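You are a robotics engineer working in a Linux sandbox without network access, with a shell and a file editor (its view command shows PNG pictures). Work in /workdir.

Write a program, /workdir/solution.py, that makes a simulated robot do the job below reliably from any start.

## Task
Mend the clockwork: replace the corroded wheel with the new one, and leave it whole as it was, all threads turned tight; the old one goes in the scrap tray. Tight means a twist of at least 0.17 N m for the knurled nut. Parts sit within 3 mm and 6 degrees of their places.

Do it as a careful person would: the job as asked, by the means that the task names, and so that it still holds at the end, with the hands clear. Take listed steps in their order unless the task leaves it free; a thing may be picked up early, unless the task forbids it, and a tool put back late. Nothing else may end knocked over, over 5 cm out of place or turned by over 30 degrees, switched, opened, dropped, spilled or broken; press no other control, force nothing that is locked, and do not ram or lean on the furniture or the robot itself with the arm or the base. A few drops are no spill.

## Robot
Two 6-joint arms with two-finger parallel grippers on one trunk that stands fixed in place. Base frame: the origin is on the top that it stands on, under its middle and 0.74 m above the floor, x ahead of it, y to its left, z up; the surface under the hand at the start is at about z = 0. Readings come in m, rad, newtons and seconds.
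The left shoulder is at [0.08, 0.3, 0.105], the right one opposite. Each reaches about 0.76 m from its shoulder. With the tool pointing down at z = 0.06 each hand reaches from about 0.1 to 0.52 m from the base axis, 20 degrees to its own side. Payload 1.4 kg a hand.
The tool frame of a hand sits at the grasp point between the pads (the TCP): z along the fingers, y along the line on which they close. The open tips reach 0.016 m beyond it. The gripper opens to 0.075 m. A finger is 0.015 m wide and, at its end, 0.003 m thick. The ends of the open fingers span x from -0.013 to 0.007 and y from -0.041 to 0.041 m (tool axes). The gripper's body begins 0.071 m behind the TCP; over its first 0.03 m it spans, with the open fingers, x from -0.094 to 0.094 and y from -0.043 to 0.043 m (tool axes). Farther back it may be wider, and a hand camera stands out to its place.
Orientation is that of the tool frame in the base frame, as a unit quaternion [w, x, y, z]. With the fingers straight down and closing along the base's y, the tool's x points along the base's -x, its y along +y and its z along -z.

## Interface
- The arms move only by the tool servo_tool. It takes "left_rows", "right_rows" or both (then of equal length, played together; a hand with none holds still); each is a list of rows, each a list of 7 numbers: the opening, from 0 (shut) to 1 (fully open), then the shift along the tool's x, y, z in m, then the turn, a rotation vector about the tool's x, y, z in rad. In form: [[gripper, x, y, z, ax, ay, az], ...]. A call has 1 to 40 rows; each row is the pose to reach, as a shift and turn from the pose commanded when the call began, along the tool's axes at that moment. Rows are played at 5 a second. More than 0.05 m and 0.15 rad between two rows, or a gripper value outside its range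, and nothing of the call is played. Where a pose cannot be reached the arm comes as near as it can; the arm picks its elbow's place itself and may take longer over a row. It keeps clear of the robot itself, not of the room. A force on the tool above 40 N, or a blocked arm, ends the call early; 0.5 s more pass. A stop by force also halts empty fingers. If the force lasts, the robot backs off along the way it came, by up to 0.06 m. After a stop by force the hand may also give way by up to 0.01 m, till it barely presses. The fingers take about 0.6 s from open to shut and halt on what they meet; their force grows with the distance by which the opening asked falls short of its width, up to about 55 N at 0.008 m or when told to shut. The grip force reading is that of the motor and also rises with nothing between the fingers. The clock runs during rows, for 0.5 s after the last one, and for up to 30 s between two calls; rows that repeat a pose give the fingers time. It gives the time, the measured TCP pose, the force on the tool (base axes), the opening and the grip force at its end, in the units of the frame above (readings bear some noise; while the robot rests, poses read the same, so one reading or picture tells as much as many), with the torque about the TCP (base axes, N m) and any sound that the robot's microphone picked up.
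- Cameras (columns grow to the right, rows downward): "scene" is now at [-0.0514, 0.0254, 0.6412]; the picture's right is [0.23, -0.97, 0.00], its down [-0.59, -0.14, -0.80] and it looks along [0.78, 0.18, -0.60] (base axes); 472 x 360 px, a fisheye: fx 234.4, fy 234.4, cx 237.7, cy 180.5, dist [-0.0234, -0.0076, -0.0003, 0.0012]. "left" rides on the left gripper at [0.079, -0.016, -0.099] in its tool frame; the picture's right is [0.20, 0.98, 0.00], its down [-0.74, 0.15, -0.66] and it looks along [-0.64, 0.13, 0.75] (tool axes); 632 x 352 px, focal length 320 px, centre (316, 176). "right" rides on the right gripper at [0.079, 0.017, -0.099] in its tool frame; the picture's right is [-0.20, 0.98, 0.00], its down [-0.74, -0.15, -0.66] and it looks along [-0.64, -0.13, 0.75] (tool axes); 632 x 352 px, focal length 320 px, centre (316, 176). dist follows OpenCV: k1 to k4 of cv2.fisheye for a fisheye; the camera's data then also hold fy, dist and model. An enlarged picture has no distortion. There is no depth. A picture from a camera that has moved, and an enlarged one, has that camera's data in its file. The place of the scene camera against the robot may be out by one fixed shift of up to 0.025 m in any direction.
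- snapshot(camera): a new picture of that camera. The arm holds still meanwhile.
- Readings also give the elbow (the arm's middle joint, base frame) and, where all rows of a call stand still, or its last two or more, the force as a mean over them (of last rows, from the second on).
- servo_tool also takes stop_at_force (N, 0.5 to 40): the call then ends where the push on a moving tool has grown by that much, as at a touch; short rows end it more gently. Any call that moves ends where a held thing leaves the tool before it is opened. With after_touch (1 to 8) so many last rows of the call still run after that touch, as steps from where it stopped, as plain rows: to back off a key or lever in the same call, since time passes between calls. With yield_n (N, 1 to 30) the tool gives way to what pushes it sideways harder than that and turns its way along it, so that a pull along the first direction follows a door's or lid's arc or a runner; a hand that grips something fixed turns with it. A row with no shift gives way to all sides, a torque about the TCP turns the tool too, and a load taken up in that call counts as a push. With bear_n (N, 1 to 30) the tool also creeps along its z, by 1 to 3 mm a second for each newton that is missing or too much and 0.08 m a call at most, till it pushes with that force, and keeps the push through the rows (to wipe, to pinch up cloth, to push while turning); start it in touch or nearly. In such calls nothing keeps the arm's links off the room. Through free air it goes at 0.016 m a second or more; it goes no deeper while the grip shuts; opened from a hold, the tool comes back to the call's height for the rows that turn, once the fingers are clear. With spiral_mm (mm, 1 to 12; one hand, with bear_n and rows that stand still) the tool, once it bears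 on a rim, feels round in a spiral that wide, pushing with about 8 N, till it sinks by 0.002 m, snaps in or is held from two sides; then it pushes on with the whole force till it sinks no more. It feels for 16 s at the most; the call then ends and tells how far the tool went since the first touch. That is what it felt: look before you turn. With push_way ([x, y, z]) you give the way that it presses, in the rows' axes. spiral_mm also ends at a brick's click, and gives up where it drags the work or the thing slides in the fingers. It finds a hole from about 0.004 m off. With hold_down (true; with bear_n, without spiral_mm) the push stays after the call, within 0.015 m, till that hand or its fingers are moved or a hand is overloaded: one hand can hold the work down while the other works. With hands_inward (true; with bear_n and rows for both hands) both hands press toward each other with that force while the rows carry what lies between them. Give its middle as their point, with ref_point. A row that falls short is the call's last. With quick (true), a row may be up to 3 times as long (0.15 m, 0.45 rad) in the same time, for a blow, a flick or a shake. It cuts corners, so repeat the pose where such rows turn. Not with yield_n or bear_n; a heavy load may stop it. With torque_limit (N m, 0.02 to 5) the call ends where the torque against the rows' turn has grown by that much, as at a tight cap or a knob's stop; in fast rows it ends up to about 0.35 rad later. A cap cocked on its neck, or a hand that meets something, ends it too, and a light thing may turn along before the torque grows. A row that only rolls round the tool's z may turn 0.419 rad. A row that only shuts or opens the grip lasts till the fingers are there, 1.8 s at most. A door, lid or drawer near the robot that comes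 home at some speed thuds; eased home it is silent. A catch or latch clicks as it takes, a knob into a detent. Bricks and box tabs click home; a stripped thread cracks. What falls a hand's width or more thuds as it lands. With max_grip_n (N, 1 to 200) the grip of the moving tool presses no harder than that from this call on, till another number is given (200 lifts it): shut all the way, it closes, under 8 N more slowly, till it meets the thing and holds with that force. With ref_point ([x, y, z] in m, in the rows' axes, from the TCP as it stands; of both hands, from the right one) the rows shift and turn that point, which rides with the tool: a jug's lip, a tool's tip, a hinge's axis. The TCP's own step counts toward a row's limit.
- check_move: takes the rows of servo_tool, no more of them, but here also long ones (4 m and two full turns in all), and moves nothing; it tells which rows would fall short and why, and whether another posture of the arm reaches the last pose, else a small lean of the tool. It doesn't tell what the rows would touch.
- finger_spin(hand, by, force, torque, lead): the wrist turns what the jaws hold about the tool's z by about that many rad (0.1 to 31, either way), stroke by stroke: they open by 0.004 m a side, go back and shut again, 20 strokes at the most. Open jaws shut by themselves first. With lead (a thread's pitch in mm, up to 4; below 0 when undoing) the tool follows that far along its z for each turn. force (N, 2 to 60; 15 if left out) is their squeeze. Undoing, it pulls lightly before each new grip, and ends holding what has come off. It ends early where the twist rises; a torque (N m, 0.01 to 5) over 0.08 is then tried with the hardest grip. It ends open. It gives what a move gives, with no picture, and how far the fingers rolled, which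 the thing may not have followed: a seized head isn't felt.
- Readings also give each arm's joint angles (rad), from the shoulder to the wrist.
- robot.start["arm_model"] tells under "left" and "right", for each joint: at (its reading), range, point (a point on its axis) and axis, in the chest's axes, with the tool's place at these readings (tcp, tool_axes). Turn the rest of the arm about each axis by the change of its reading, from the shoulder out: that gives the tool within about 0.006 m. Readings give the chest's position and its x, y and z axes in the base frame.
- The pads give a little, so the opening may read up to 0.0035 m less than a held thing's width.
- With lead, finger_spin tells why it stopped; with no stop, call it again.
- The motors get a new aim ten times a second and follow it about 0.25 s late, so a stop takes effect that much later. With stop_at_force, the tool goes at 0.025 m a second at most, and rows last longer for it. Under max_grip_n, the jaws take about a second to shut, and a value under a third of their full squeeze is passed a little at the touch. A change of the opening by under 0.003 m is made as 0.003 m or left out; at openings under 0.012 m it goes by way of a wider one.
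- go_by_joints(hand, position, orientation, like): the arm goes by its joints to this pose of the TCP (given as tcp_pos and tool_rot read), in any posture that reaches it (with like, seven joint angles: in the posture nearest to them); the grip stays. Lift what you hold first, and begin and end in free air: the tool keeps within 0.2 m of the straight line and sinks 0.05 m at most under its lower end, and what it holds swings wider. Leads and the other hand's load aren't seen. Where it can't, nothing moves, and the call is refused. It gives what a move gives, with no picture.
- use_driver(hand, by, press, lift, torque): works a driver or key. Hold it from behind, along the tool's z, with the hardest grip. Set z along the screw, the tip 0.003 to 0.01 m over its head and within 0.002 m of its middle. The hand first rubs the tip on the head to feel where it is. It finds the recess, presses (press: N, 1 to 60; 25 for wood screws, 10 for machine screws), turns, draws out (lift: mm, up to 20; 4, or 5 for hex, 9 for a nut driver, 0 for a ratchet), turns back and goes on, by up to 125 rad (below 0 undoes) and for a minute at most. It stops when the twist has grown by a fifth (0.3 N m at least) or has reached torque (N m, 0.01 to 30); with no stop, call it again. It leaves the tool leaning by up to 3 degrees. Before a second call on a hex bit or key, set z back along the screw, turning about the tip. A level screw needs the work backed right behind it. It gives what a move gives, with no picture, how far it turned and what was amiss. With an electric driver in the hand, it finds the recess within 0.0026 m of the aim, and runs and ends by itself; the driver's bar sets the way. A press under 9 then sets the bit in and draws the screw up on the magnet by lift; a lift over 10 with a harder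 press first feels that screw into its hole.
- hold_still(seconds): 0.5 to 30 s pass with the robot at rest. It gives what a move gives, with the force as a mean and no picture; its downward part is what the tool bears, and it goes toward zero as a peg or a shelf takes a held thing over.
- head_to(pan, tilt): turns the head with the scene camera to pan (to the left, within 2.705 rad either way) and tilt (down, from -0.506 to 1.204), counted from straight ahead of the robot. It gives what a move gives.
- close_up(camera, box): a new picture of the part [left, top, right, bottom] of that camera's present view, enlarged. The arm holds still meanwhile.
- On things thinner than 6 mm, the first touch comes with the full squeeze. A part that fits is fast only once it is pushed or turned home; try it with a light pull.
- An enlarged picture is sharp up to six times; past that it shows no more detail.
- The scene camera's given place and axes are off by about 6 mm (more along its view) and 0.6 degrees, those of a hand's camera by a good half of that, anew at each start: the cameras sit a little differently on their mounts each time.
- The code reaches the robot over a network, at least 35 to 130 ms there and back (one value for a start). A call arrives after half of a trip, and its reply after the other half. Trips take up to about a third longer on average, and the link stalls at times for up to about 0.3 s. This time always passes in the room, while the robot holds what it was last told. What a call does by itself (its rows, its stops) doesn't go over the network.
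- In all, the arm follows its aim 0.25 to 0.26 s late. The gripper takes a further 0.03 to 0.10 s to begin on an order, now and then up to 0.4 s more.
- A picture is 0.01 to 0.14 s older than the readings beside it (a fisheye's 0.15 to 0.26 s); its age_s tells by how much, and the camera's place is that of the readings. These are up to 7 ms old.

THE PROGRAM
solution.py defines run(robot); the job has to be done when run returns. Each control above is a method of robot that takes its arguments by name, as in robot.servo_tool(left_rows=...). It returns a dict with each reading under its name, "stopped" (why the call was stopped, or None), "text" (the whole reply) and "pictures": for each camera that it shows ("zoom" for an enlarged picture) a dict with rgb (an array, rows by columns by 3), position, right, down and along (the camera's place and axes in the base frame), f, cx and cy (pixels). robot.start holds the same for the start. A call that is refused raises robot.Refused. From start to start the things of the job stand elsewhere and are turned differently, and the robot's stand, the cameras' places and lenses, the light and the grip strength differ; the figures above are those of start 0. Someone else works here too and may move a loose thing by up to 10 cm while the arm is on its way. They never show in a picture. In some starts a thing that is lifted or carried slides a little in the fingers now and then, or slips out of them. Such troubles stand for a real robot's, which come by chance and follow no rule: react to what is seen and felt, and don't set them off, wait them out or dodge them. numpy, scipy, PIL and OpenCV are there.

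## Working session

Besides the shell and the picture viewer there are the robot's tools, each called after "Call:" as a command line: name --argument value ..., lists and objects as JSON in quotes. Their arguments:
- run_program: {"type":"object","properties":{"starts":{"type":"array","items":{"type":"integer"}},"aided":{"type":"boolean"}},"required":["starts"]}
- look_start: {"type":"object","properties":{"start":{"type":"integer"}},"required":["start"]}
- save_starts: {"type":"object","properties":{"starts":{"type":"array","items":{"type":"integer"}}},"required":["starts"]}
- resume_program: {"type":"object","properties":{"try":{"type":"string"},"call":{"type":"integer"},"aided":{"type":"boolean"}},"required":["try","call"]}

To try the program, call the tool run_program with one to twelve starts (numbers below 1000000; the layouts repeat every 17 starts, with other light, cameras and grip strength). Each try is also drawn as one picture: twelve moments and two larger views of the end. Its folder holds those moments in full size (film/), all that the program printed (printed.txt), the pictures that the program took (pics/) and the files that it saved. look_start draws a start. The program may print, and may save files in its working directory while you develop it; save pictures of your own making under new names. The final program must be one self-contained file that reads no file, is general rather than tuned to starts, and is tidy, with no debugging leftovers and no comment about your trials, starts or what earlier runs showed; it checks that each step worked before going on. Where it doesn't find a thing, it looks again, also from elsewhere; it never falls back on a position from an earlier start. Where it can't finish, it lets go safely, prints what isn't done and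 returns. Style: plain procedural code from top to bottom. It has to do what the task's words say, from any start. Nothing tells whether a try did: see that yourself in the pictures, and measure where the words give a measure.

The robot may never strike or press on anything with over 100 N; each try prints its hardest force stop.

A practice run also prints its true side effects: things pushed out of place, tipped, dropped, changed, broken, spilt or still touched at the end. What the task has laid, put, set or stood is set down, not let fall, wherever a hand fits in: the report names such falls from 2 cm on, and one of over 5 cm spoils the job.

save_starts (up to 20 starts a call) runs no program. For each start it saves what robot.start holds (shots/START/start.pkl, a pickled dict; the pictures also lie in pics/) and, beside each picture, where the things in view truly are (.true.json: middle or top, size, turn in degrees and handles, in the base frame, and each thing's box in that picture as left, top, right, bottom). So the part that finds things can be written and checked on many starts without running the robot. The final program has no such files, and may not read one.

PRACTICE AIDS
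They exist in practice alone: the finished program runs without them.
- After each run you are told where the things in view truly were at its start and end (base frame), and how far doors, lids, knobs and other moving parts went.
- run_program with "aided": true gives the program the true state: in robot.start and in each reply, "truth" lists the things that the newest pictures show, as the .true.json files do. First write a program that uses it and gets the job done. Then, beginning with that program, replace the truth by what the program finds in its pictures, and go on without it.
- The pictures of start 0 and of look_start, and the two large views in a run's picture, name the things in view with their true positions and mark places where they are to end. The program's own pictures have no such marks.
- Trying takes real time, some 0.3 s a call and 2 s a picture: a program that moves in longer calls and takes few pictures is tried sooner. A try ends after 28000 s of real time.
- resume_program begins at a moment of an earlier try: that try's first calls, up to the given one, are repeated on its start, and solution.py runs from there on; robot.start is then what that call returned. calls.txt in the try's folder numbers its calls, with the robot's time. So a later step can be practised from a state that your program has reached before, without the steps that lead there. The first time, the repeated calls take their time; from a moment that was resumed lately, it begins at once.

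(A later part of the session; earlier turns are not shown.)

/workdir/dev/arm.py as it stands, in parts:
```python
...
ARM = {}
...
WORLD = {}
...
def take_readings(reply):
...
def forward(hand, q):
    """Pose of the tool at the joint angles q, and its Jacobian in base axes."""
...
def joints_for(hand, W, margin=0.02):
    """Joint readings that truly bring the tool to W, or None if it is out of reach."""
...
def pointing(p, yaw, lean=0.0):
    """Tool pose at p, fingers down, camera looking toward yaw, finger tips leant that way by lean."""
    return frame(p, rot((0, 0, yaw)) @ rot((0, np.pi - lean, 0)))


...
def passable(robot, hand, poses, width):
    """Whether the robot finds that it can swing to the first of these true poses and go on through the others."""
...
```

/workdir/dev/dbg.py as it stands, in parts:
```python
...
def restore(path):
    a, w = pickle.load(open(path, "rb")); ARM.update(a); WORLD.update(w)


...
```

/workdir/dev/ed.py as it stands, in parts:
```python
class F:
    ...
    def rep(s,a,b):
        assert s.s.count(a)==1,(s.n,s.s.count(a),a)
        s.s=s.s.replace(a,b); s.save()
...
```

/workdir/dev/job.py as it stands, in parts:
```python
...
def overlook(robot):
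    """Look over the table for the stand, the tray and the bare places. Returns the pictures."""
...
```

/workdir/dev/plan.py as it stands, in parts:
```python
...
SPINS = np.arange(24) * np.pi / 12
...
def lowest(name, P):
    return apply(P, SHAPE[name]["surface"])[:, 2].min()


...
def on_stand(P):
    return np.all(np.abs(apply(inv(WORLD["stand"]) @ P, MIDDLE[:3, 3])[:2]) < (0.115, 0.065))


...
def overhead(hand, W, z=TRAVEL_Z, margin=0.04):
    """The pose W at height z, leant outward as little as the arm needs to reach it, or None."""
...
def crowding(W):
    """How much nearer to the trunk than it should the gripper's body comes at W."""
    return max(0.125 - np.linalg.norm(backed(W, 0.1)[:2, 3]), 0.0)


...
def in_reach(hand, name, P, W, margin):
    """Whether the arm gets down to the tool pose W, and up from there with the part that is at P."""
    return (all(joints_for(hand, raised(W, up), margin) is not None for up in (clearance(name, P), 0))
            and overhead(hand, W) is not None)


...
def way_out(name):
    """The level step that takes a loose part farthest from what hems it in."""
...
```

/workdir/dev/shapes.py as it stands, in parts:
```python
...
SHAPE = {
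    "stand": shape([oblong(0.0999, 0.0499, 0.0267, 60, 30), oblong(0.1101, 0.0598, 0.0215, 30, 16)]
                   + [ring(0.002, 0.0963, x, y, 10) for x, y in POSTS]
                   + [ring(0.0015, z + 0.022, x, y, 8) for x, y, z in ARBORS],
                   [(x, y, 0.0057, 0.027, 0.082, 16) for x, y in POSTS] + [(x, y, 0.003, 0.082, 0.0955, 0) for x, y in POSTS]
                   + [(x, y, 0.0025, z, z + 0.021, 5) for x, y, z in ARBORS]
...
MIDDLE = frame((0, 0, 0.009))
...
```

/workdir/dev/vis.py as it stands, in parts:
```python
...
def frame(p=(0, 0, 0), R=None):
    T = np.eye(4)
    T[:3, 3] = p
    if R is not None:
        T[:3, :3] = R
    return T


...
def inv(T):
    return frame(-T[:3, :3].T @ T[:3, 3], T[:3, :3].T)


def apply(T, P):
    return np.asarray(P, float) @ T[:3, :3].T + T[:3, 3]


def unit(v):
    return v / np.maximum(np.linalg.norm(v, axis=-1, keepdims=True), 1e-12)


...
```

```bash
cd /workdir; R=$(ls -d runs/* | tail -1); echo $R; grep -v "audit\|head stand\|try tips" $R/trace.txt | cut -c1-200 | awk '{if ($3=="check_move" && last=="check_move") {c++; next} if (c) print "   ... +" c " check_moves"; c=0; last=$3; print}' | head -90
```

```text
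runs/050_start205
[11 426s] ===== search first nut 0
[20 432s] search first nut last [0.33 0.2  0.13] suspects [[0.383, 0.158], [0.426, 0.25], [0.438, 0.049], [0.034, 0.041], [0.412, 0.361]]
[22 442s] v003 stand left s 0.59 n 740 d [-1.2  5.9 -0.3] [ 3.6 -1.6 -1.2]
[23 442s] check_move every row is in reach
   ... +1 check_moves
[29 453s] v004 id 0.48 0.95 first nut left s 0.71 n 85 d [-0.4 -0.4 17.2] [179.   -4.    2.5]
[30 453s] v005 id 0.12 0.13 first nut left s 0.22 n 201 d [-0.3 -0.1 -0. ] [-1.5 -0.1  0.7]
[31 453s] check_move every row is in reach
   ... +1 check_moves
[37 478s] v006 id 0.11 0.17 first nut left s 0.32 n 312 d [-0.1  1.7  0.1] [-0.4 -0.   3.1]
[38 478s] check_move every row is in reach
[41 490s] v007 id 0.09 0.10 first nut left s 0.15 n 304 d [ 0.2 -1.6 -0.4] [0.2 0.3 0.7]
[42 490s] v008 id 0.24 0.58 first nut left s 0.30 n 340 d [-0.4  0.2 18.3] [178.   -0.4   3.2]
[43 490s] check_move every row is in reach
[46 508s] v009 id 0.12 0.18 first nut left s 0.16 n 302 d [ 0.1 -0.   0. ] [-0.2 -0.3  0.9]
[47 508s] v010 id 0.11 0.29 first nut left s 0.39 n 344 d [-1.   3.4 -0. ] [2.  0.7 4.3]
[47 508s] MISHAP first nut it is nowhere to be seen
[49 525s] ===== search first nut 1
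[58 526s] search first nut last [0.33 0.2  0.13] suspects [[0.383, 0.158], [0.225, 0.591], [0.426, 0.25], [0.436, 0.049], [0.113, 0.66], [0.034, 0.041], [0.41, 0.364], [0.132, 0.607]]
[59 526s] check_move every row is in reach
   ... +2 check_moves
[68 552s] v012 id 0.06 0.18 first nut left s 0.18 n 302 d [ 0.2 -1.  -0.4] [-0.3  0.7  9.5]
[69 552s] check_move every row is in reach
[72 565s] v013 id 0.09 0.17 first nut left s 0.13 n 220 d [-0.7  2.4 19.1] [173.9  -7.6  -1.5]
[73 565s] check_move every row is in reach
[76 577s] v014 id 0.08 0.36 first nut left s 0.27 n 160 d [0.4 1.  0.7] [-0.5  0.3  0.3]
[77 577s] check_move every row is in reach
[80 591s] v015 id 0.37 0.16 first nut left s 0.40 n 255 d [ 0.4 -0.2 -1.5] [ 1.  -0.9  3.1]
[81 591s] v016 id 0.24 0.15 first nut left s 0.27 n 247 d [ 0.1 -0.  17.7] [-179.8   -0.2    0.5]
[82 591s] v017 id 0.19 0.30 first nut left s 0.24 n 253 d [0.  0.1 2.2] [ 0.4 -0.3  2.8]
[83 591s] v018 id 0.37 0.03 first nut left s 0.39 n 167 d [ 0.1  0.  -2.2] [ 0.3 -0.7 11.9]
[84 591s] check_move every row is in reach
[87 612s] v019 id 0.25 0.16 first nut left s 0.31 n 239 d [0.4 0.6 1.5] [1.4 0.1 0.7]
[88 612s] check_move every row is in reach
[91 625s] v020 id 0.13 0.06 first nut left s 0.16 n 262 d [-0.1  0.1 -0.7] [ 3.6 -0.1  7.7]
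[92 625s] check_move every row is in reach
[94 642s] MISHAP first nut it is nowhere to be seen
[96 651s] ===== search first nut 2
[105 652s] search first nut last [0.33 0.2  0.13] suspects [[0.383, 0.158], [0.218, 0.59], [0.426, 0.25], [0.438, 0.049], [0.257, 0.548], [0.129, 0.633], [0.034, 0.041], [0.143, 0.578]]
[106 652s] check_move every row is in reach
   ... +2 check_moves
[115 675s] v022 id 0.14 0.14 first nut left s 0.26 n 343 d [ 0.3  1.  -0.1] [-0.2  0.5  9.8]
[116 675s] v023 id 0.30 0.05 first nut left s 0.45 n 266 d [-0.1  2.   1.4] [0.1 0.1 8.4]
[117 675s] check_move every row is in reach
[120 686s] v024 id 0.07 0.10 first nut left s 0.17 n 302 d [-0.1 -0.   0. ] [ 0.2 -0.2  1. ]
[121 686s] v025 id 0.49 0.69 first nut left s 0.52 n 316 d [-2.9 -1.9  0. ] [ 0.1 -0.2  4.7]
[121 686s] found first nut [ 0.0412  0.0227  0.0196 -0.6333 -1.4413 -0.3795] stand [ 0.3636  0.1305  0.      0.      0.     -1.5198] tray [0.4472 0.3704]
[121 686s] ===== put_back first nut 0
[122 686s] check_move left hand would fall short: row 4, 5, 6 (row 4: the arm would meet the robot's body; short by 0.042 m and 0.454 rad; no clear posture reaches the last pose from here)
   ... +1 check_moves
[126 708s] v026 stand right s 0.59 n 756 d [-9.7  8.8  1.7] [ 1.4 -0.1 -0.5]
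[127 708s] check_move right hand would fall short: row 6, 7, 8 (row 6: the arm would meet the robot's body; short by 0.005 m and 0.07 rad; no clear posture reaches the last pose from here)
   ... +2 check_moves
[130 716s] MISHAP first nut it is out of reach
[130 716s] ===== put_back first nut 1
[131 716s] check_move left hand would fall short: row 10, 11, 12 (row 10: the arm would meet the robot's body; short by 0.004 m and 0.017 rad; no clear posture reaches the last pose from here)
   ... +4 check_moves
[135 716s] MISHAP first nut it is out of reach
[135 716s] ===== drag_clear first nut 0
[136 716s] check_move left hand would fall short: row 11 (row 11: the arm would meet the robot's body; short by 0.021 m and 0.0 rad; another posture of the arm reaches the last pose)
   ... +39 check_moves
[175 716s] MISHAP first nut it is out of reach
[175 716s] ===== put_back first nut 2
[176 716s] check_move left hand would fall short: row 10, 11, 12 (row 10: the arm would meet the robot's body; short by 0.035 m and 0.105 rad; no clear posture reaches the last pose from here)
   ... +4 check_moves
[180 716s] MISHAP first nut it is out of reach
[180 716s] ===== put_back first nut 3
[181 716s] check_move left hand would fall short: row 10, 11, 12 (row 10: the arm would meet the robot's body; short by 0.035 m and 0.105 rad; no clear posture reaches the last pose from here)
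   ... +4 check_moves
[185 716s] MISHAP first nut it is out of reach
[185 716s] ===== drag_clear first nut 1
[186 716s] check_move left hand would fall short: row 11 (row 11: the arm would meet the robot's body; short by 0.021 m and 0.0 rad; another posture of the arm reaches the last pose)
   ... +39 check_moves
[225 716s] MISHAP first nut it is out of reach
[225 716s] ===== put_back first nut 4
[226 716s] check_move right hand would fall short: row 10, 11, 12 (row 10: the arm would meet the robot's body; short by 0.009 m and 0.035 rad; no clear posture reaches the last pose from here)
   ... +4 check_moves
[230 716s] MISHAP first nut it is out of reach
[230 716s] ===== put_back first nut 5
[231 716s] check_move right hand would fall short: row 10, 11, 12 (row 10: the arm would meet the robot's body; short by 0.009 m and 0.035 rad; no clear posture reaches the last pose from here)
   ... +4 check_moves
[235 716s] MISHAP first nut it is out of reach
[235 716s] ===== drag_clear first nut 2
[236 716s] check_move left hand would fall short: row 11 (row 11: the arm would meet the robot's body; short by 0.021 m and 0.0 rad; another posture of the arm reaches the last pose)
   ... +39 check_moves
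[275 716s] MISHAP first nut it is out of reach
[275 716s] ===== put_back first nut 6
[276 716s] check_move left hand would fall short: row 10, 11, 12 (row 10: the arm would meet the robot's body; short by 0.035 m and 0.105 rad; no clear posture reaches the last pose from here)
   ... +4 check_moves
[280 716s] MISHAP first nut it is out of reach
```

```bash
cd /workdir/dev; cat > e21.py <<'E'

def main(robot):
    restore('/workdir/runs/050_start205/ck_135_drag_clear_first.pkl')
    take_readings(robot.start)
    for hand, a in ARM.items():
        a["aim"] = a["read"]; a["grip"] = min(a["width"] / 0.075, 1.0); a["resting"] = False
    overlook(robot)
    name = "first nut"; P = WORLD["loose"][name]; step = way_out(name)
    own = apply(P, SHAPE[name]["surface"]); top = own[own[:, 2] > own[:, 2].max() - 0.0015].mean(0)
    out = open("out.txt", "w"); print(top, step, P[:3, 2], file=out)
    for hand in ARM:
        for lean in (-0.85, -0.7, -0.55, -0.4, 0.6, 0.75, 0.9):
            res = []
            for way in SPINS:
                W = pointing(top, way, lean) @ frame((0.002, 0, -0.016))
                if crowding(W) > 0.035 or not in_reach(hand, name, P, W, 0.07):
                    res.append(".."); continue
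                k = next((k for k in (0, 4, 8) if passable(robot, hand, [overhead(hand, frame(unit(step) * k / 1e3) @ W), frame(unit(step) * k / 1e3) @ W], 0.0)), None)
                res.append("nn" if k is None else "+%d" % k)
            q = joints_for(hand, pointing(top, 1.0 if hand == "right" else -2.3, 0.3))
            print(hand[0], "%5.2f" % lean, " ".join(res), None if q is None else forward(hand, q)[0][:3, 3], file=out, flush=True)
E
./mk e21.py
```

```text
(no output)
```

Call:
resume_program --try "044_start205" --call 386

```text
start 205: the program ran to its end; ended at 453 s after 194 calls; force stops 0; side effects: movement nut0 is still touched; picture: runs/051_start205/film.png
truly, at the start (base frame, m): movement stand middle [0.367, 0.141, 0.048], turned -86.0 degrees; spring barrel middle [0.377, 0.181, 0.043], turned -86.0 degrees; third wheel middle [0.375, 0.118, 0.059], turned -86.0 degrees; escape wheel middle [0.361, 0.087, 0.066], turned -86.0 degrees; new wheel middle [0.198, -0.023, 0.013], turned 52.0 degrees; dial bridge middle [0.367, 0.141, 0.09], turned -86.0 degrees; knurled nut middle [0.362, 0.229, 0.091], turned -86.0 degrees; knurled nut middle [0.373, 0.053, 0.091], turned -86.0 degrees; corroded wheel middle [0.355, 0.149, 0.052], turned -86.0 degrees; movement scrap top [0.445, 0.38, 0.004], turned -90.0 degrees; scrap tray middle [0.445, 0.38, 0.011], turned -90.0 degrees; lens board middle [0.35, -0.41, 0.037], turned 0.0 degrees; card carrier middle [0.44, -0.41, 0.029], turned 0.0 degrees; peg board middle [0.33, -0.175, 0.012], turned -90.0 degrees; eye hood middle [0.249, -0.41, 0.031], turned 0.0 degrees; dinner candle middle [0.45, 0.55, 0.038], turned -90.0 degrees
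truly, at the end (base frame, m): movement stand middle [0.367, 0.141, 0.048], turned -86.0 degrees; spring barrel middle [0.377, 0.181, 0.043], turned -86.0 degrees; third wheel middle [0.375, 0.118, 0.059], turned -76.0 degrees; escape wheel middle [0.362, 0.087, 0.066], turned 40.0 degrees; new wheel middle [0.355, 0.149, 0.052], turned 94.0 degrees; dial bridge middle [0.367, 0.141, 0.09], turned -86.0 degrees; knurled nut middle [0.256, 0.058, 0.007], turned 140.0 degrees; corroded wheel middle [0.447, 0.387, 0.017], turned -48.0 degrees; movement scrap top [0.445, 0.38, 0.004], turned -90.0 degrees; dividing fin middle [0.24, -0.55, 0.03], turned -90.0 degrees; eye hood middle [0.249, -0.41, 0.031], turned 0.0 degrees; drip pan middle [0.24, 0.561, 0.005], turned -90.0 degrees; drip pan middle [0.24, 0.643, 0.005], turned -90.0 degrees; short candle cup middle [0.34, 0.565, 0.018], turned -90.0 degrees; lens board middle [0.35, -0.41, 0.037], turned 0.0 degrees; drip pan middle [0.24, 0.725, 0.005], turned -90.0 degrees
```

```bash
cd /workdir; R=$(ls -d runs/* | tail -1); echo $R; cat $R/out.txt
```

```text
runs/051_start205
[0.0335 0.0281 0.0309] [0.0091 0.0338 0.    ] [-0.7929  0.6093  0.009 ]
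l -0.85 nn nn nn nn .. .. .. .. .. nn .. .. .. .. .. .. .. .. .. .. .. .. .. nn [0.0255 0.0192 0.0346]
l -0.70 nn nn nn .. .. .. .. .. .. .. .. .. .. .. .. .. .. .. .. .. .. .. nn nn [0.0255 0.0192 0.0346]
l -0.55 nn nn nn .. .. .. .. .. .. .. .. .. .. .. .. .. .. .. .. .. .. .. .. nn [0.0255 0.0192 0.0346]
l -0.40 .. .. .. .. .. .. .. .. .. .. .. .. .. .. .. .. .. .. .. .. .. .. .. .. [0.0255 0.0192 0.0346]
l  0.60 .. .. .. .. .. .. .. .. .. .. .. .. nn nn nn nn nn nn nn nn .. .. .. .. [0.0255 0.0192 0.0346]
l  0.75 .. .. .. .. .. .. .. .. .. .. .. .. nn nn nn nn nn nn nn nn nn .. .. .. [0.0255 0.0192 0.0346]
l  0.90 .. .. .. .. .. .. .. .. .. .. .. .. .. nn nn nn nn nn nn nn nn nn .. .. [0.0255 0.0192 0.0346]
r -0.85 nn .. .. .. .. .. .. .. .. .. .. .. .. .. .. .. .. .. .. .. .. .. nn nn [0.04   0.0421 0.0335]
r -0.70 nn .. .. .. .. .. .. .. .. .. .. .. .. .. .. .. .. .. .. .. .. .. nn nn [0.04   0.0421 0.0335]
r -0.55 nn nn .. .. .. .. .. .. .. .. .. .. .. .. .. .. .. .. .. .. .. .. .. nn [0.04   0.0421 0.0335]
r -0.40 .. .. .. .. .. .. .. .. .. .. .. .. .. .. .. .. .. .. .. .. .. .. .. .. [0.04   0.0421 0.0335]
r  0.60 .. .. .. .. .. .. .. .. .. .. nn nn nn .. .. .. .. .. .. .. .. .. .. .. [0.04   0.0421 0.0335]
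r  0.75 .. .. .. .. .. .. .. .. .. nn nn nn nn .. .. .. .. .. .. .. .. .. .. .. [0.04   0.0421 0.0335]
r  0.90 .. .. .. .. .. .. .. .. nn nn nn nn .. .. .. .. .. .. .. .. .. .. .. .. [0.04   0.0421 0.0335]
```

```bash
cd /workdir/dev && ls && grep -n "def examine" -A70 *.py | grep -v "^e[0-9]" | head -130
```

```text
T005.pkl
arm.py
ba0.py
ba1.py
ba2.py
ba3.py
base.py
dbg.py
e1.py
e10.py
e11.py
e12.py
e13.py
e14.py
e15.py
e16.py
e17.py
e18.py
e19.py
e2.py
e20.py
e21.py
e3.py
e4.py
e5.py
e6.py
e7.py
e8.py
e9.py
ed.py
err.py
err2.py
fing.py
fit.py
full.py
inj.py
job.py
kin.py
lg.py
mk
mkf
mont.py
ph.py
plan.py
rs
scene.py
shapes.py
t_aud.py
t_d.py
t_diff.py
t_drag.py
t_edge.py
t_edge2.py
t_edge3.py
t_false.py
t_flip.py
t_hand.py
t_lag.py
t_nut.py
t_nut2.py
t_nut3.py
t_nut4.py
t_nut5.py
t_one.py
t_plan.py
t_post.py
t_post2.py
t_post3.py
t_post4.py
t_reach.py
t_scene.py
t_set.py
t_spot.py
t_top.py
t_under.py
t_x.py
t_y.py
t_z.py
util.py
vis.py
job.py:229:def examine(robot, name, point):
job.py-230-    """Bring a hand's camera to a point on the table and look for a part there. Its pose, or None."""
job.py-231-    for hand, W in vantages(point):
job.py-232-        meet_stand(robot, hand)
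job.py-233-        make_way(robot, hand)
job.py-234-        if passable(robot, hand, [W], 0.075):
job.py-235-            swing(robot, hand, W, 0.075)
job.py-236-            P = identify(robot, hand, name, point, (0, 0, 1))
job.py-237-            return P if P is not None and -0.025 < lowest(name, P) < (0.11 if on_stand(P) else 0.05) else None
job.py-238-    return None
job.py-239-
job.py-240-
job.py-241-def search(robot, name):
job.py-242-    """Look for a part where the table has changed and where it was last, and now and then all over the table."""
job.py-243-    views = overlook(robot)
job.py-244-    if placed(name):
job.py-245-        return
job.py-246-    P = None if name in WORLD["last seen"] else find_spare(robot, views)
job.py-247-    last = WORLD["last seen"].get(name, WORLD["stand"][:3, 3])
job.py-248-    suspects = changes(top_view(views, 0.008), WORLD["at first"], ~WORLD["bare"] & ~under_parts(0.012))
job.py-249-    all_over = [np.array(p) for p in product((0.15, 0.27, 0.39, 0.51), np.arange(-0.6, 0.7, 0.15))]
job.py-250-    say("search", name, "last", last, "suspects", np.round(suspects, 3).tolist())
job.py-251-    for places in (suspects, [last[:2]], all_over * (WORLD["attempt"] % 4 == 3)):
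job.py-252-        for x, y in sorted(places, key=lambda p: np.linalg.norm(p - last[:2])):
job.py-253-            P = examine(robot, name, np.array([x, y, 0.015])) if P is None else P
job.py-254-    note(name, need(P, "it is nowhere to be seen"))
job.py-255-    say("found", name, untwist(P), "stand", untwist(WORLD["stand"]), "tray", WORLD["tray"][:2, 3])
job.py-256-
job.py-257-
job.py-258-# ---------------------------------------------------------------- taking and setting down
job.py-259-
job.py-260-def meet_stand(robot, hand):
job.py-261-    """Let a hand that has not seen the stand yet have a look at the whole of it, if it is near enough."""
job.py-262-    S = WORLD["stand"]
job.py-263-    out = from_base(hand, S[:3, 3])
job.py-264-    if not ARM[hand]["known"] and np.linalg.norm(out) < 0.58:
job.py-265-        yaw = yaw_of(S) + np.pi / 2
job.py-266-        yaw += np.pi * (np.cos(yaw - bearing(hand, S[:3, 3])) < 0)
job.py-267-        p = S[:2, 3] - 0.035 * np.array([np.cos(yaw), np.sin(yaw)]) - unit(out) * max(np.linalg.norm(out) - 0.4, 0)
job.py-268-        travel(robot, hand, pointing((*p, 0), yaw), None, 0.16)
job.py-269-        check_stand(robot, hand)
job.py-270-
job.py-271-
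job.py-272-def check_stand(robot, hand, view=None):
job.py-273-    WORLD["doubt"] = not sight_stand(hand, view or look(robot, hand))
job.py-274-    need(not WORLD["doubt"], "the stand is not where it was")
job.py-275-
job.py-276-
job.py-277-def reach_fitted(robot, hand, name, W):
job.py-278-    """Bring the open fingers round a part of the movement."""
job.py-279-    meet_stand(robot, hand)
job.py-280-    travel(robot, hand, W, opening(name))
job.py-281-    check_stand(robot, hand)
job.py-282-    creep(robot, hand, raised(W, 0.018))
job.py-283-    check_stand(robot, hand)
job.py-284-    creep(robot, hand, W, 0.01)
job.py-285-    check_stand(robot, hand)
job.py-286-    trim(robot, hand, W)
job.py-287-
job.py-288-
job.py-289-def close_in(robot, hand, name, P, W):
job.py-290-    """Bring the open fingers to the pose W round the part at P, following it by eye. Returns where it is."""
job.py-291-    stages = (0.012, 5, 0.045, 0.02), (0.003, 3, 0.02, 0.02), (0.002, 2, 0.0, 0.01), (0.002, 2, 0.0, None)
job.py-292-    for shift, tilt, back, step in stages:
job.py-293-        seen = sight_part(robot, hand, name, P, shift, tilt)
job.py-294-        if not holder(name):
job.py-295-            note(name, seen)
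job.py-296-        R = tipping(P[:3, 2], need(seen, "it is not where it was")[:3, 2])
job.py-297-        if name == "bridge":
job.py-298-            R = rot(seen[:3, 2] * wrapped(2 * yaw_of(inv(frame(R=R) @ P) @ seen)) / 2) @ R
job.py-299-        W, P = frame(seen[:3, 3], R if step else None) @ frame(-P[:3, 3]) @ W, seen
```

```bash
cd /workdir/dev && cat mkf; for f in vis fit shapes arm scene plan job full; do echo "== $f"; diff dev_old8/$f.py $f.py 2>/dev/null || diff ../dev_old8/$f.py $f.py; done | head -300
```

```text
#!/usr/bin/env python3
import re, py_compile
src = ''.join(open('/workdir/dev/' + f).read() for f in 'vis.py fit.py shapes.py arm.py scene.py plan.py job.py full.py'.split())
src = src.replace('def main(robot, fresh=True):\n    if fresh:\n        begin(robot)\n', 'def run(robot):\n    begin(robot)\n')
src = ''.join(l for l in src.splitlines(True) if not re.match(r'\s+(say|state|trace|checkpoint)\(', l))
open('/workdir/solution.py', 'w').write(src)
py_compile.compile('/workdir/solution.py', doraise=True)
import ast, builtins
tree = ast.parse(src)
defined = {n.name for n in ast.walk(tree) if isinstance(n, (ast.FunctionDef, ast.ClassDef))}
loads = [n.id for n in ast.walk(tree) if isinstance(n, ast.Name) and isinstance(n.ctx, ast.Load)]
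stores = {n.id for n in ast.walk(tree) if isinstance(n, ast.Name) and isinstance(n.ctx, ast.Store)} | {a.arg for a in ast.walk(tree) if isinstance(a, ast.arg)}
print('unused functions', defined - set(loads) - {'run'})
print('unknown names', set(loads) - defined - stores - set(dir(builtins)) - {'np', 'cv2', 'Rotation', 'Counter', 'islice', 'product', 'mishap'})
for f in ast.walk(tree):
    if isinstance(f, ast.FunctionDef):
        st = {n.id for n in ast.walk(f) if isinstance(n, ast.Name) and isinstance(n.ctx, ast.Store)} | {a.arg for a in f.args.args}
        ld = {n.id for n in ast.walk(f) if isinstance(n, ast.Name) and isinstance(n.ctx, ast.Load)}
        if st - ld - {'_'}: print('unused in', f.name, st - ld - {'_'})
top = {t.id for n in tree.body if isinstance(n, ast.Assign) for t in ast.walk(n) if isinstance(t, ast.Name) and isinstance(t.ctx, ast.Store)}
print('unused constants', top - set(loads), 'lines', src.count('\n'), 'longest', max(map(len, src.splitlines())))
== vis
98,99c98,99
<     E = [shape["edges"] if eye[2] > 0.01 else shape["under"]]
<     for x, y, r, z0, z1, n in shape["cyls"] + (shape["edge on"] if abs(unit(eye)[2]) < 0.35 else []):
---
>     E = [shape["edges"] if eye[2] > 0.01 else shape["under"]] + (shape["edge on"] if abs(unit(eye)[2]) < 0.42 else [])
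>     for x, y, r, z0, z1, n in shape["cyls"]:
== fit
== shapes
18c18
<     The flanks of the cylinders edge_on count only when the shape is seen edge on."""
---
>     The edges edge_on count only when the shape is seen edge on."""
51c51,53
<     return shape(top + knurl, cyls, under=foot + knurl, edge_on=[(0, 0, 0.0124, 0.0045, 0.0124, 12), (*cyls[2][:5], 6)],
---
>     ridges = [line((r * np.cos(a), r * np.sin(a), 0.005), (r * np.cos(a), r * np.sin(a), 0.012), 2)
>               for a, r in zip(np.arange(64) * np.pi / 32, np.resize((0.01253, 0.01203), 64))]
>     return shape(top + knurl, cyls, under=foot + knurl, edge_on=ridges,
53c55
<                  marks=shape(top[:1], cyls, under=foot),
---
>                  marks=shape(top[:1], cyls, under=foot, edge_on=ridges),
== arm
130c130
<     return {hand + "_rows": [[float(g), *map(float, untwist(inv(ARM[hand]["aim"]) @ W))] for g, W in zip(grips, poses)]}
---
>     return [[float(g), *map(float, untwist(inv(ARM[hand]["aim"]) @ W))] for g, W in zip(grips, poses)]
137c137
<     reply = take_readings(robot.servo_tool(**rows_for(hand, poses, grips), **options))
---
>     reply = take_readings(robot.servo_tool(**{hand + "_rows": rows_for(hand, poses, grips)}, **options))
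187c187,191
<     return "every row is in reach" in robot.check_move(**rows_for(hand, path, [width / 0.075] * len(path)))["text"]
---
>     rows = np.array(rows_for(hand, path, [width / 0.075] * len(path)))
>     for before, turn in zip(rows[:, 4:], rows[1:, 4:]):
>         if np.linalg.norm(turn - before) > np.pi:
>             turn -= 2 * np.pi * unit(turn)
>     return "every row is in reach" in robot.check_move(**{hand + "_rows": rows.tolist()})["text"]
326c330,331
<     return camera @ found["pose"] if found["score"] > 0.46 and found["count"] > 25 else None
---
>     shows = found["score"] > 0.46 and found["count"] > 25 and (name not in NUTS or found["even"] > 0.25)
>     return camera @ found["pose"] if shows else None
== scene
116,117c116,118
<     marks = [fit(view, [(SHAPE[name]["marks"], np.eye(4))], found["pose"], spread(0.0002, 0.3), others, 1) for found in fits]
<     return fits[np.argmax([found["even"] + 0.5 * mark["score"] for found, mark in zip(fits, marks)])]
---
>     for found in fits:
>         found["marks"] = fit(view, [(SHAPE[name]["marks"], np.eye(4))], found["pose"], spread(0.0002, 0.3), others, 1)["score"]
>     return max(fits, key=lambda found: found["even"] + 0.5 * found["marks"])
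== plan
149a150,154
> def crowding(W):
>     """How much nearer to the trunk than it should the gripper's body comes at W."""
>     return max(0.125 - np.linalg.norm(backed(W, 0.1)[:2, 3]), 0.0)
> 
> 
210c215
<                 + min(0.002 * touches(W, opening(name), soft), 0.1) + 0.08 * WORLD["attempt"] * rng.random())
---
>                 + min(0.002 * touches(W, opening(name), soft), 0.1) + 30 * crowding(W) + 0.08 * WORLD["attempt"] * rng.random())
247c252
<     for hand, lean, way in product(ARM, LEANS, SPINS):
---
>     for hand, lean, way in product(ARM, LEANS + (0.75,), SPINS):
250c255,256
<         options.append((0.05 * touched + lean ** 2 + 0.06 * wrapped(way - bearing(hand, top)) ** 2 + distance(hand, top), hand, W))
---
>         aside = wrapped(way - bearing(hand, top))
>         options.append((0.05 * touched + 30 * crowding(W) + lean ** 2 + 0.06 * aside ** 2 + distance(hand, top), hand, W))
340a347
>             p = unit(p) * max(np.linalg.norm(p), 0.16)
== job
194a195,203
> def convincing(view, name, found):
>     """Whether a fit is good enough to tell a part from the other things on the table."""
>     if found["score"] <= 0.48 or found["even"] <= 0.35 or not faces(name, found["pose"]):
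>         return False
>     if name in NUTS:
>         return found["marks"] > 0.4 and found["count"] > 100
>     return name == "bridge" or found["even"] > 0.52 and is_corroded(view, name, found["pose"]) == (name == "old wheel")
> 
> 
214,216c223,224
<         trace("id %.2f " % found["even"] + name, hand, view, found, [(SHAPE[name], np.eye(4))], others, best)
<         if (found["score"] > 0.48 and found["even"] > (0.52 if "wheel" in name else 0.35) and faces(name, found["pose"])
<                 and (name == "bridge" or is_corroded(view, name, found["pose"]) == (name == "old wheel"))):
---
>         trace("id %.2f %.2f " % (found["even"], found["marks"]) + name, hand, view, found, [(SHAPE[name], np.eye(4))], others, best)
>         if convincing(view, name, found):
421a430
>         say("try tips", hand, W[:3, 3], W[:3, 2], "heading %.2f" % heading(W), ARM[hand]["error"])
423,424c432,436
<             travel(robot, hand, W, 0.075)
<             sight_stand(hand, look(robot, hand))
---
>             travel(robot, hand, W, 0.075 if on_stand(P) else opening(name))
>             if on_stand(P):
>                 sight_stand(hand, look(robot, hand))
>             else:
>                 creep(robot, hand, short_of(hand, W, 0.06))
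== full
```

```bash
cd /workdir/dev && grep -n "def on_stand" -A8 *.py | grep -v "^e[0-9]"; grep -n "def lowest" -A6 *.py | grep -v "^e[0-9]"; sed -n 150,258p job.py; sed -n 405,470p job.py
```

```text
plan.py:69:def on_stand(P):
plan.py-70-    return np.all(np.abs(apply(inv(WORLD["stand"]) @ P, MIDDLE[:3, 3])[:2]) < (0.115, 0.065))
plan.py-71-
plan.py-72-
plan.py-73-def buried(name):
plan.py-74-    """Whether a part that has fallen into the movement lies under parts that can be taken off."""
plan.py-75-    own = apply(WORLD["loose"][name], SHAPE[name]["surface"])
plan.py-76-    for other in {*WORLD["fitted"]} - {"barrel"}:
plan.py-77-        points = apply(WORLD["stand"] @ WORLD["fitted"][other], SHAPE[other]["surface"])
plan.py:57:def lowest(name, P):
plan.py-58-    return apply(P, SHAPE[name]["surface"])[:, 2].min()
plan.py-59-
plan.py-60-
plan.py-61-def opening(name):
plan.py-62-    return SHAPE[name]["width"] + 0.014
plan.py-63-
--
plan.py:135:def lowest_corner(W, width):
plan.py-136-    corners = np.array([(0.005, width / 2 + 0.003, 0.016), (-0.0085, width / 2 + 0.003, 0.016), (0.105, 0.055, -0.063),
plan.py-137-                        (-0.105, 0.055, -0.063)])
plan.py-138-    return apply(W, np.r_[corners, corners * (1, -1, 1)])[:, 2].min()
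plan.py-139-
plan.py-140-
plan.py-141-def cramped(hand, W):
            if WORLD["stand"] is None:
                WORLD["head"] = raised(WORLD["head"], -S[2, 3])
                for view in views:
                    view["pose"] = raised(view["pose"], -S[2, 3])
            S = flat(*S[:2, 3], 0, yaw_of(S))
            if WORLD["stand"] is None or np.abs(untwist(inv(WORLD["stand"]) @ S) / (1, 1, 1, 1, 1, 5)).max() > 0.003:
                WORLD["stand"] = S
            check_fitted(view, found["pose"])
            return True
    return False


def overlook(robot):
    """Look over the table for the stand, the tray and the bare places. Returns the pictures."""
    for pan in (0.0, 0.3, -0.3):
        views = survey(robot, pan)
        tray = tray_in(views) if find_stand(robot, views) else None
        if tray is not None:
            WORLD.update(tray=tray, bare=bare_table(views), doubt=False)
            WORLD.setdefault("at first", top_view(views, 0.008))
            return views
    raise Mishap("the stand or the scrap tray is nowhere to be seen")


def is_corroded(view, name, T):
    u = np.round(pixels(view, apply(T, ring(0.85 * SHAPE[name]["radius"], 0.01)[:, :3]))).astype(int)
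    u = np.clip(u, 0, np.array(view["free"].shape[::-1]) - 1)
    r, g, _ = np.median(view["rgb"][u[:, 1], u[:, 0]], 0)
    return g > 1.15 * r


def find_spare(robot, views):
    """The pose of the new wheel if the head sees it stand on the table, else None."""
    best = (0.45, None)
    for x, y, _ in scan(views, ring(SHAPE["new wheel"]["radius"] - 0.001, 0.011), [0], 8):
        view = head_zoom(robot, (x, y, 0.01), field("new wheel"))
        T0 = inv(view["pose"]) @ flat(x, y, 0)
        found = fit_part(view, "new wheel", T0, along_ray(T0, 0.008, spread(0.002, (6, 6, 4))), tries=12)
        if found["score"] > best[0] and not is_corroded(view, "new wheel", found["pose"]):
            best = (found["score"], view["pose"] @ found["pose"])
        if best[0] > 0.6:
            break
    return best[1]


def convincing(view, name, found):
    """Whether a fit is good enough to tell a part from the other things on the table."""
    if found["score"] <= 0.48 or found["even"] <= 0.35 or not faces(name, found["pose"]):
        return False
    if name in NUTS:
        return found["marks"] > 0.4 and found["count"] > 100
    return name == "bridge" or found["even"] > 0.52 and is_corroded(view, name, found["pose"]) == (name == "old wheel")


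def identify(robot, hand, name, point, up):
    """The pose of a part that lies any way up near a point, as this hand sees it, or None."""
    wide = look(robot, hand, point, 0.3 if name == "bridge" else field(name) + 0.09)
    camera = camera_pose(hand, wide)
    point, up, others = apply(inv(camera), point), camera[:3, :3].T @ up, fitted_parts(camera, name)
    known = [apply(inv(camera) @ whereabouts(other), MIDDLE[:3, 3])
             for other in {*WORLD["loose"], *NUTS} - {name} if placed(other)]
    likely = [(apply(draft["pose"], MIDDLE[:3, 3]), 3)
              for draft in drafts(wide, name, point, up, (0.93, 1.04, 1.17, 1.32, 1.5), others, 6, 2) if draft["even"] > 0.2]
    tried = []
    for p, limit in likely + [(p, 5) for p in lone_spots(wide, name, point, up)]:
        if len(tried) >= limit or any(np.linalg.norm(unit(q) - unit(p)) * p[2] < 0.013 for q in tried + known):
            continue
        tried.append(p)
        view = wide if name == "bridge" else look(robot, hand, apply(camera, p), 1.1 * field(name))
        fits = [detailed(view, name, close["pose"], others)
                for close in drafts(view, name, p, up, (0.9, 0.95, 1, 1.05, 1.1), others, 2, 8)[:6]]
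        best = max(fits, key=lambda found: found["even"] * faces(name, found["pose"]))["pose"]
        found = either_way_up(view, name, best, others)
        trace("id %.2f %.2f " % (found["even"], found["marks"]) + name, hand, view, found, [(SHAPE[name], np.eye(4))], others, best)
        if convincing(view, name, found):
            return camera @ found["pose"]
    return None


def examine(robot, name, point):
    """Bring a hand's camera to a point on the table and look for a part there. Its pose, or None."""
    for hand, W in vantages(point):
        meet_stand(robot, hand)
        make_way(robot, hand)
        if passable(robot, hand, [W], 0.075):
            swing(robot, hand, W, 0.075)
            P = identify(robot, hand, name, point, (0, 0, 1))
            return P if P is not None and -0.025 < lowest(name, P) < (0.11 if on_stand(P) else 0.05) else None
    return None


def search(robot, name):
    """Look for a part where the table has changed and where it was last, and now and then all over the table."""
    views = overlook(robot)
    if placed(name):
        return
    P = None if name in WORLD["last seen"] else find_spare(robot, views)
    last = WORLD["last seen"].get(name, WORLD["stand"][:3, 3])
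    suspects = changes(top_view(views, 0.008), WORLD["at first"], ~WORLD["bare"] & ~under_parts(0.012))
    all_over = [np.array(p) for p in product((0.15, 0.27, 0.39, 0.51), np.arange(-0.6, 0.7, 0.15))]
    say("search", name, "last", last, "suspects", np.round(suspects, 3).tolist())
    for places in (suspects, [last[:2]], all_over * (WORLD["attempt"] % 4 == 3)):
        for x, y in sorted(places, key=lambda p: np.linalg.norm(p - last[:2])):
            P = examine(robot, name, np.array([x, y, 0.015])) if P is None else P
    note(name, need(P, "it is nowhere to be seen"))
    say("found", name, untwist(P), "stand", untwist(WORLD["stand"]), "tray", WORLD["tray"][:2, 3])


# ---------------------------------------------------------------- taking and setting down
    del WORLD["held"][hand]
    WORLD["last seen"][name] = P[:3, 3]
    nudge(robot, hand, (0, 0, min(0.025, 0.132 - true_tool(hand)[2, 3])), step=0.013)
    return P


def touch_down(robot, hand, W):
    """Come down on the pose W till the tool bears lightly on something."""
    creep(robot, hand, raised(W, 0.03))
    creep(robot, hand, raised(W, -0.004), 0.007)
    for _ in range(6):
        state(hand, "down")
        if lag(hand)[2] > 0.005:
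            break
        nudge(robot, hand, (0, 0, -0.003))
    need(lag(hand)[2] > 0.004, "there is nothing under the hand")


def drag_clear(robot, name):
    """Drag a part that the fingers do not get round into the open, under their shut tips."""
    P, step = WORLD["loose"][name], way_out(name)
    del WORLD["missed"][name]
    for hand, W in islice(fingertips(name, step), 40):
        meet_stand(robot, hand)
        make_way(robot, hand)
        say("try tips", hand, W[:3, 3], W[:3, 2], "heading %.2f" % heading(W), ARM[hand]["error"])
        if passable(robot, hand, [overhead(hand, W), W, frame(step) @ W], 0.0):
            travel(robot, hand, W, 0.075 if on_stand(P) else opening(name))
            if on_stand(P):
                sight_stand(hand, look(robot, hand))
            else:
                creep(robot, hand, short_of(hand, W, 0.06))
            seen = sight_part(robot, hand, name, P, 0.006, 4)
            del WORLD["loose"][name]
            set_grip(robot, hand, 0)
            say("drag", name, hand, step, W[:3, 3])
            touch_down(robot, hand, W if seen is None else frame((seen - P)[:3, 3]) @ W)
            nudge(robot, hand, step, step=0.005)
            state(hand, "dragged")
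            rise(robot, hand)
            set_grip(robot, hand, 0.075)
            return
    raise Mishap("it is out of reach")


def set_down(robot, hand, P):
    """Stand the held part at P on the table or in the tray."""
    name, B = WORLD["held"][hand]
    travel(robot, hand, need(tool_for(hand, name, P, B), "the place is out of reach"))
    sight_held(robot, hand, False)
    W = tool_below(hand, P)
    touch_down(robot, hand, W)
    P = let_go(robot, hand)
    note(name, sight_part(robot, hand, name, P, 0.003, 3))
    say("set down", name, untwist(WORLD["loose"][name]))


def park(robot, name):
    """Stand a part upright on the bare table."""
    hand = in_hand(robot, name)
    set_down(robot, hand, free_place(hand))


def fetch(robot, name):
    """Get a part into a hand that can bring it to where it belongs, by way of the table if need be."""
    for _ in range(4):
```

```bash
cd /workdir/dev && python3 - <<'E'
from ed import F
F('job.py').rep('''            return P if P is not None and -0.025 < lowest(name, P) < (0.11 if on_stand(P) else 0.05) else None
''','''            return P if P is not None and supported(name, P) else None
''')
F('plan.py').rep('''def on_stand(P):
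    return np.all(np.abs(apply(inv(WORLD["stand"]) @ P, MIDDLE[:3, 3])[:2]) < (0.115, 0.065))
''','''def on_stand(P, margin=0.015):
    return np.all(np.abs(apply(inv(WORLD["stand"]) @ P, MIDDLE[:3, 3])[:2]) < np.add((0.1, 0.05), margin))


def supported(name, P):
    """Whether a part at P is at a height where the table or the movement can bear it."""
    return (0.01 if on_stand(P, 0.005) else -0.025) < lowest(name, P) < (0.11 if on_stand(P) else 0.05)
''')
E
grep -n "on_stand" vis.py fit.py shapes.py arm.py scene.py plan.py job.py full.py; grep -n "def supported" -B5 -A4 plan.py; grep -n "supported" *.py | grep -v "^e[0-9]"; ./mkf; cp ../solution.py ../final_052.py; df -h /workdir | tail -1
```

```text
plan.py:69:def on_stand(P, margin=0.015):
plan.py:75:    return (0.01 if on_stand(P, 0.005) else -0.025) < lowest(name, P) < (0.11 if on_stand(P) else 0.05)
job.py:432:            travel(robot, hand, W, 0.075 if on_stand(P) else opening(name))
job.py:433:            if on_stand(P):
job.py:755:        if on_stand(P):
68-
69-def on_stand(P, margin=0.015):
70-    return np.all(np.abs(apply(inv(WORLD["stand"]) @ P, MIDDLE[:3, 3])[:2]) < np.add((0.1, 0.05), margin))
71-
72-
73:def supported(name, P):
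74-    """Whether a part at P is at a height where the table or the movement can bear it."""
75-    return (0.01 if on_stand(P, 0.005) else -0.025) < lowest(name, P) < (0.11 if on_stand(P) else 0.05)
76-
77-
job.py:237:            return P if P is not None and supported(name, P) else None
plan.py:73:def supported(name, P):
unused functions set()
unknown names set()
unused constants set() lines 2042 longest 129
/dev/vda        252G   38G   44G  47% /
```

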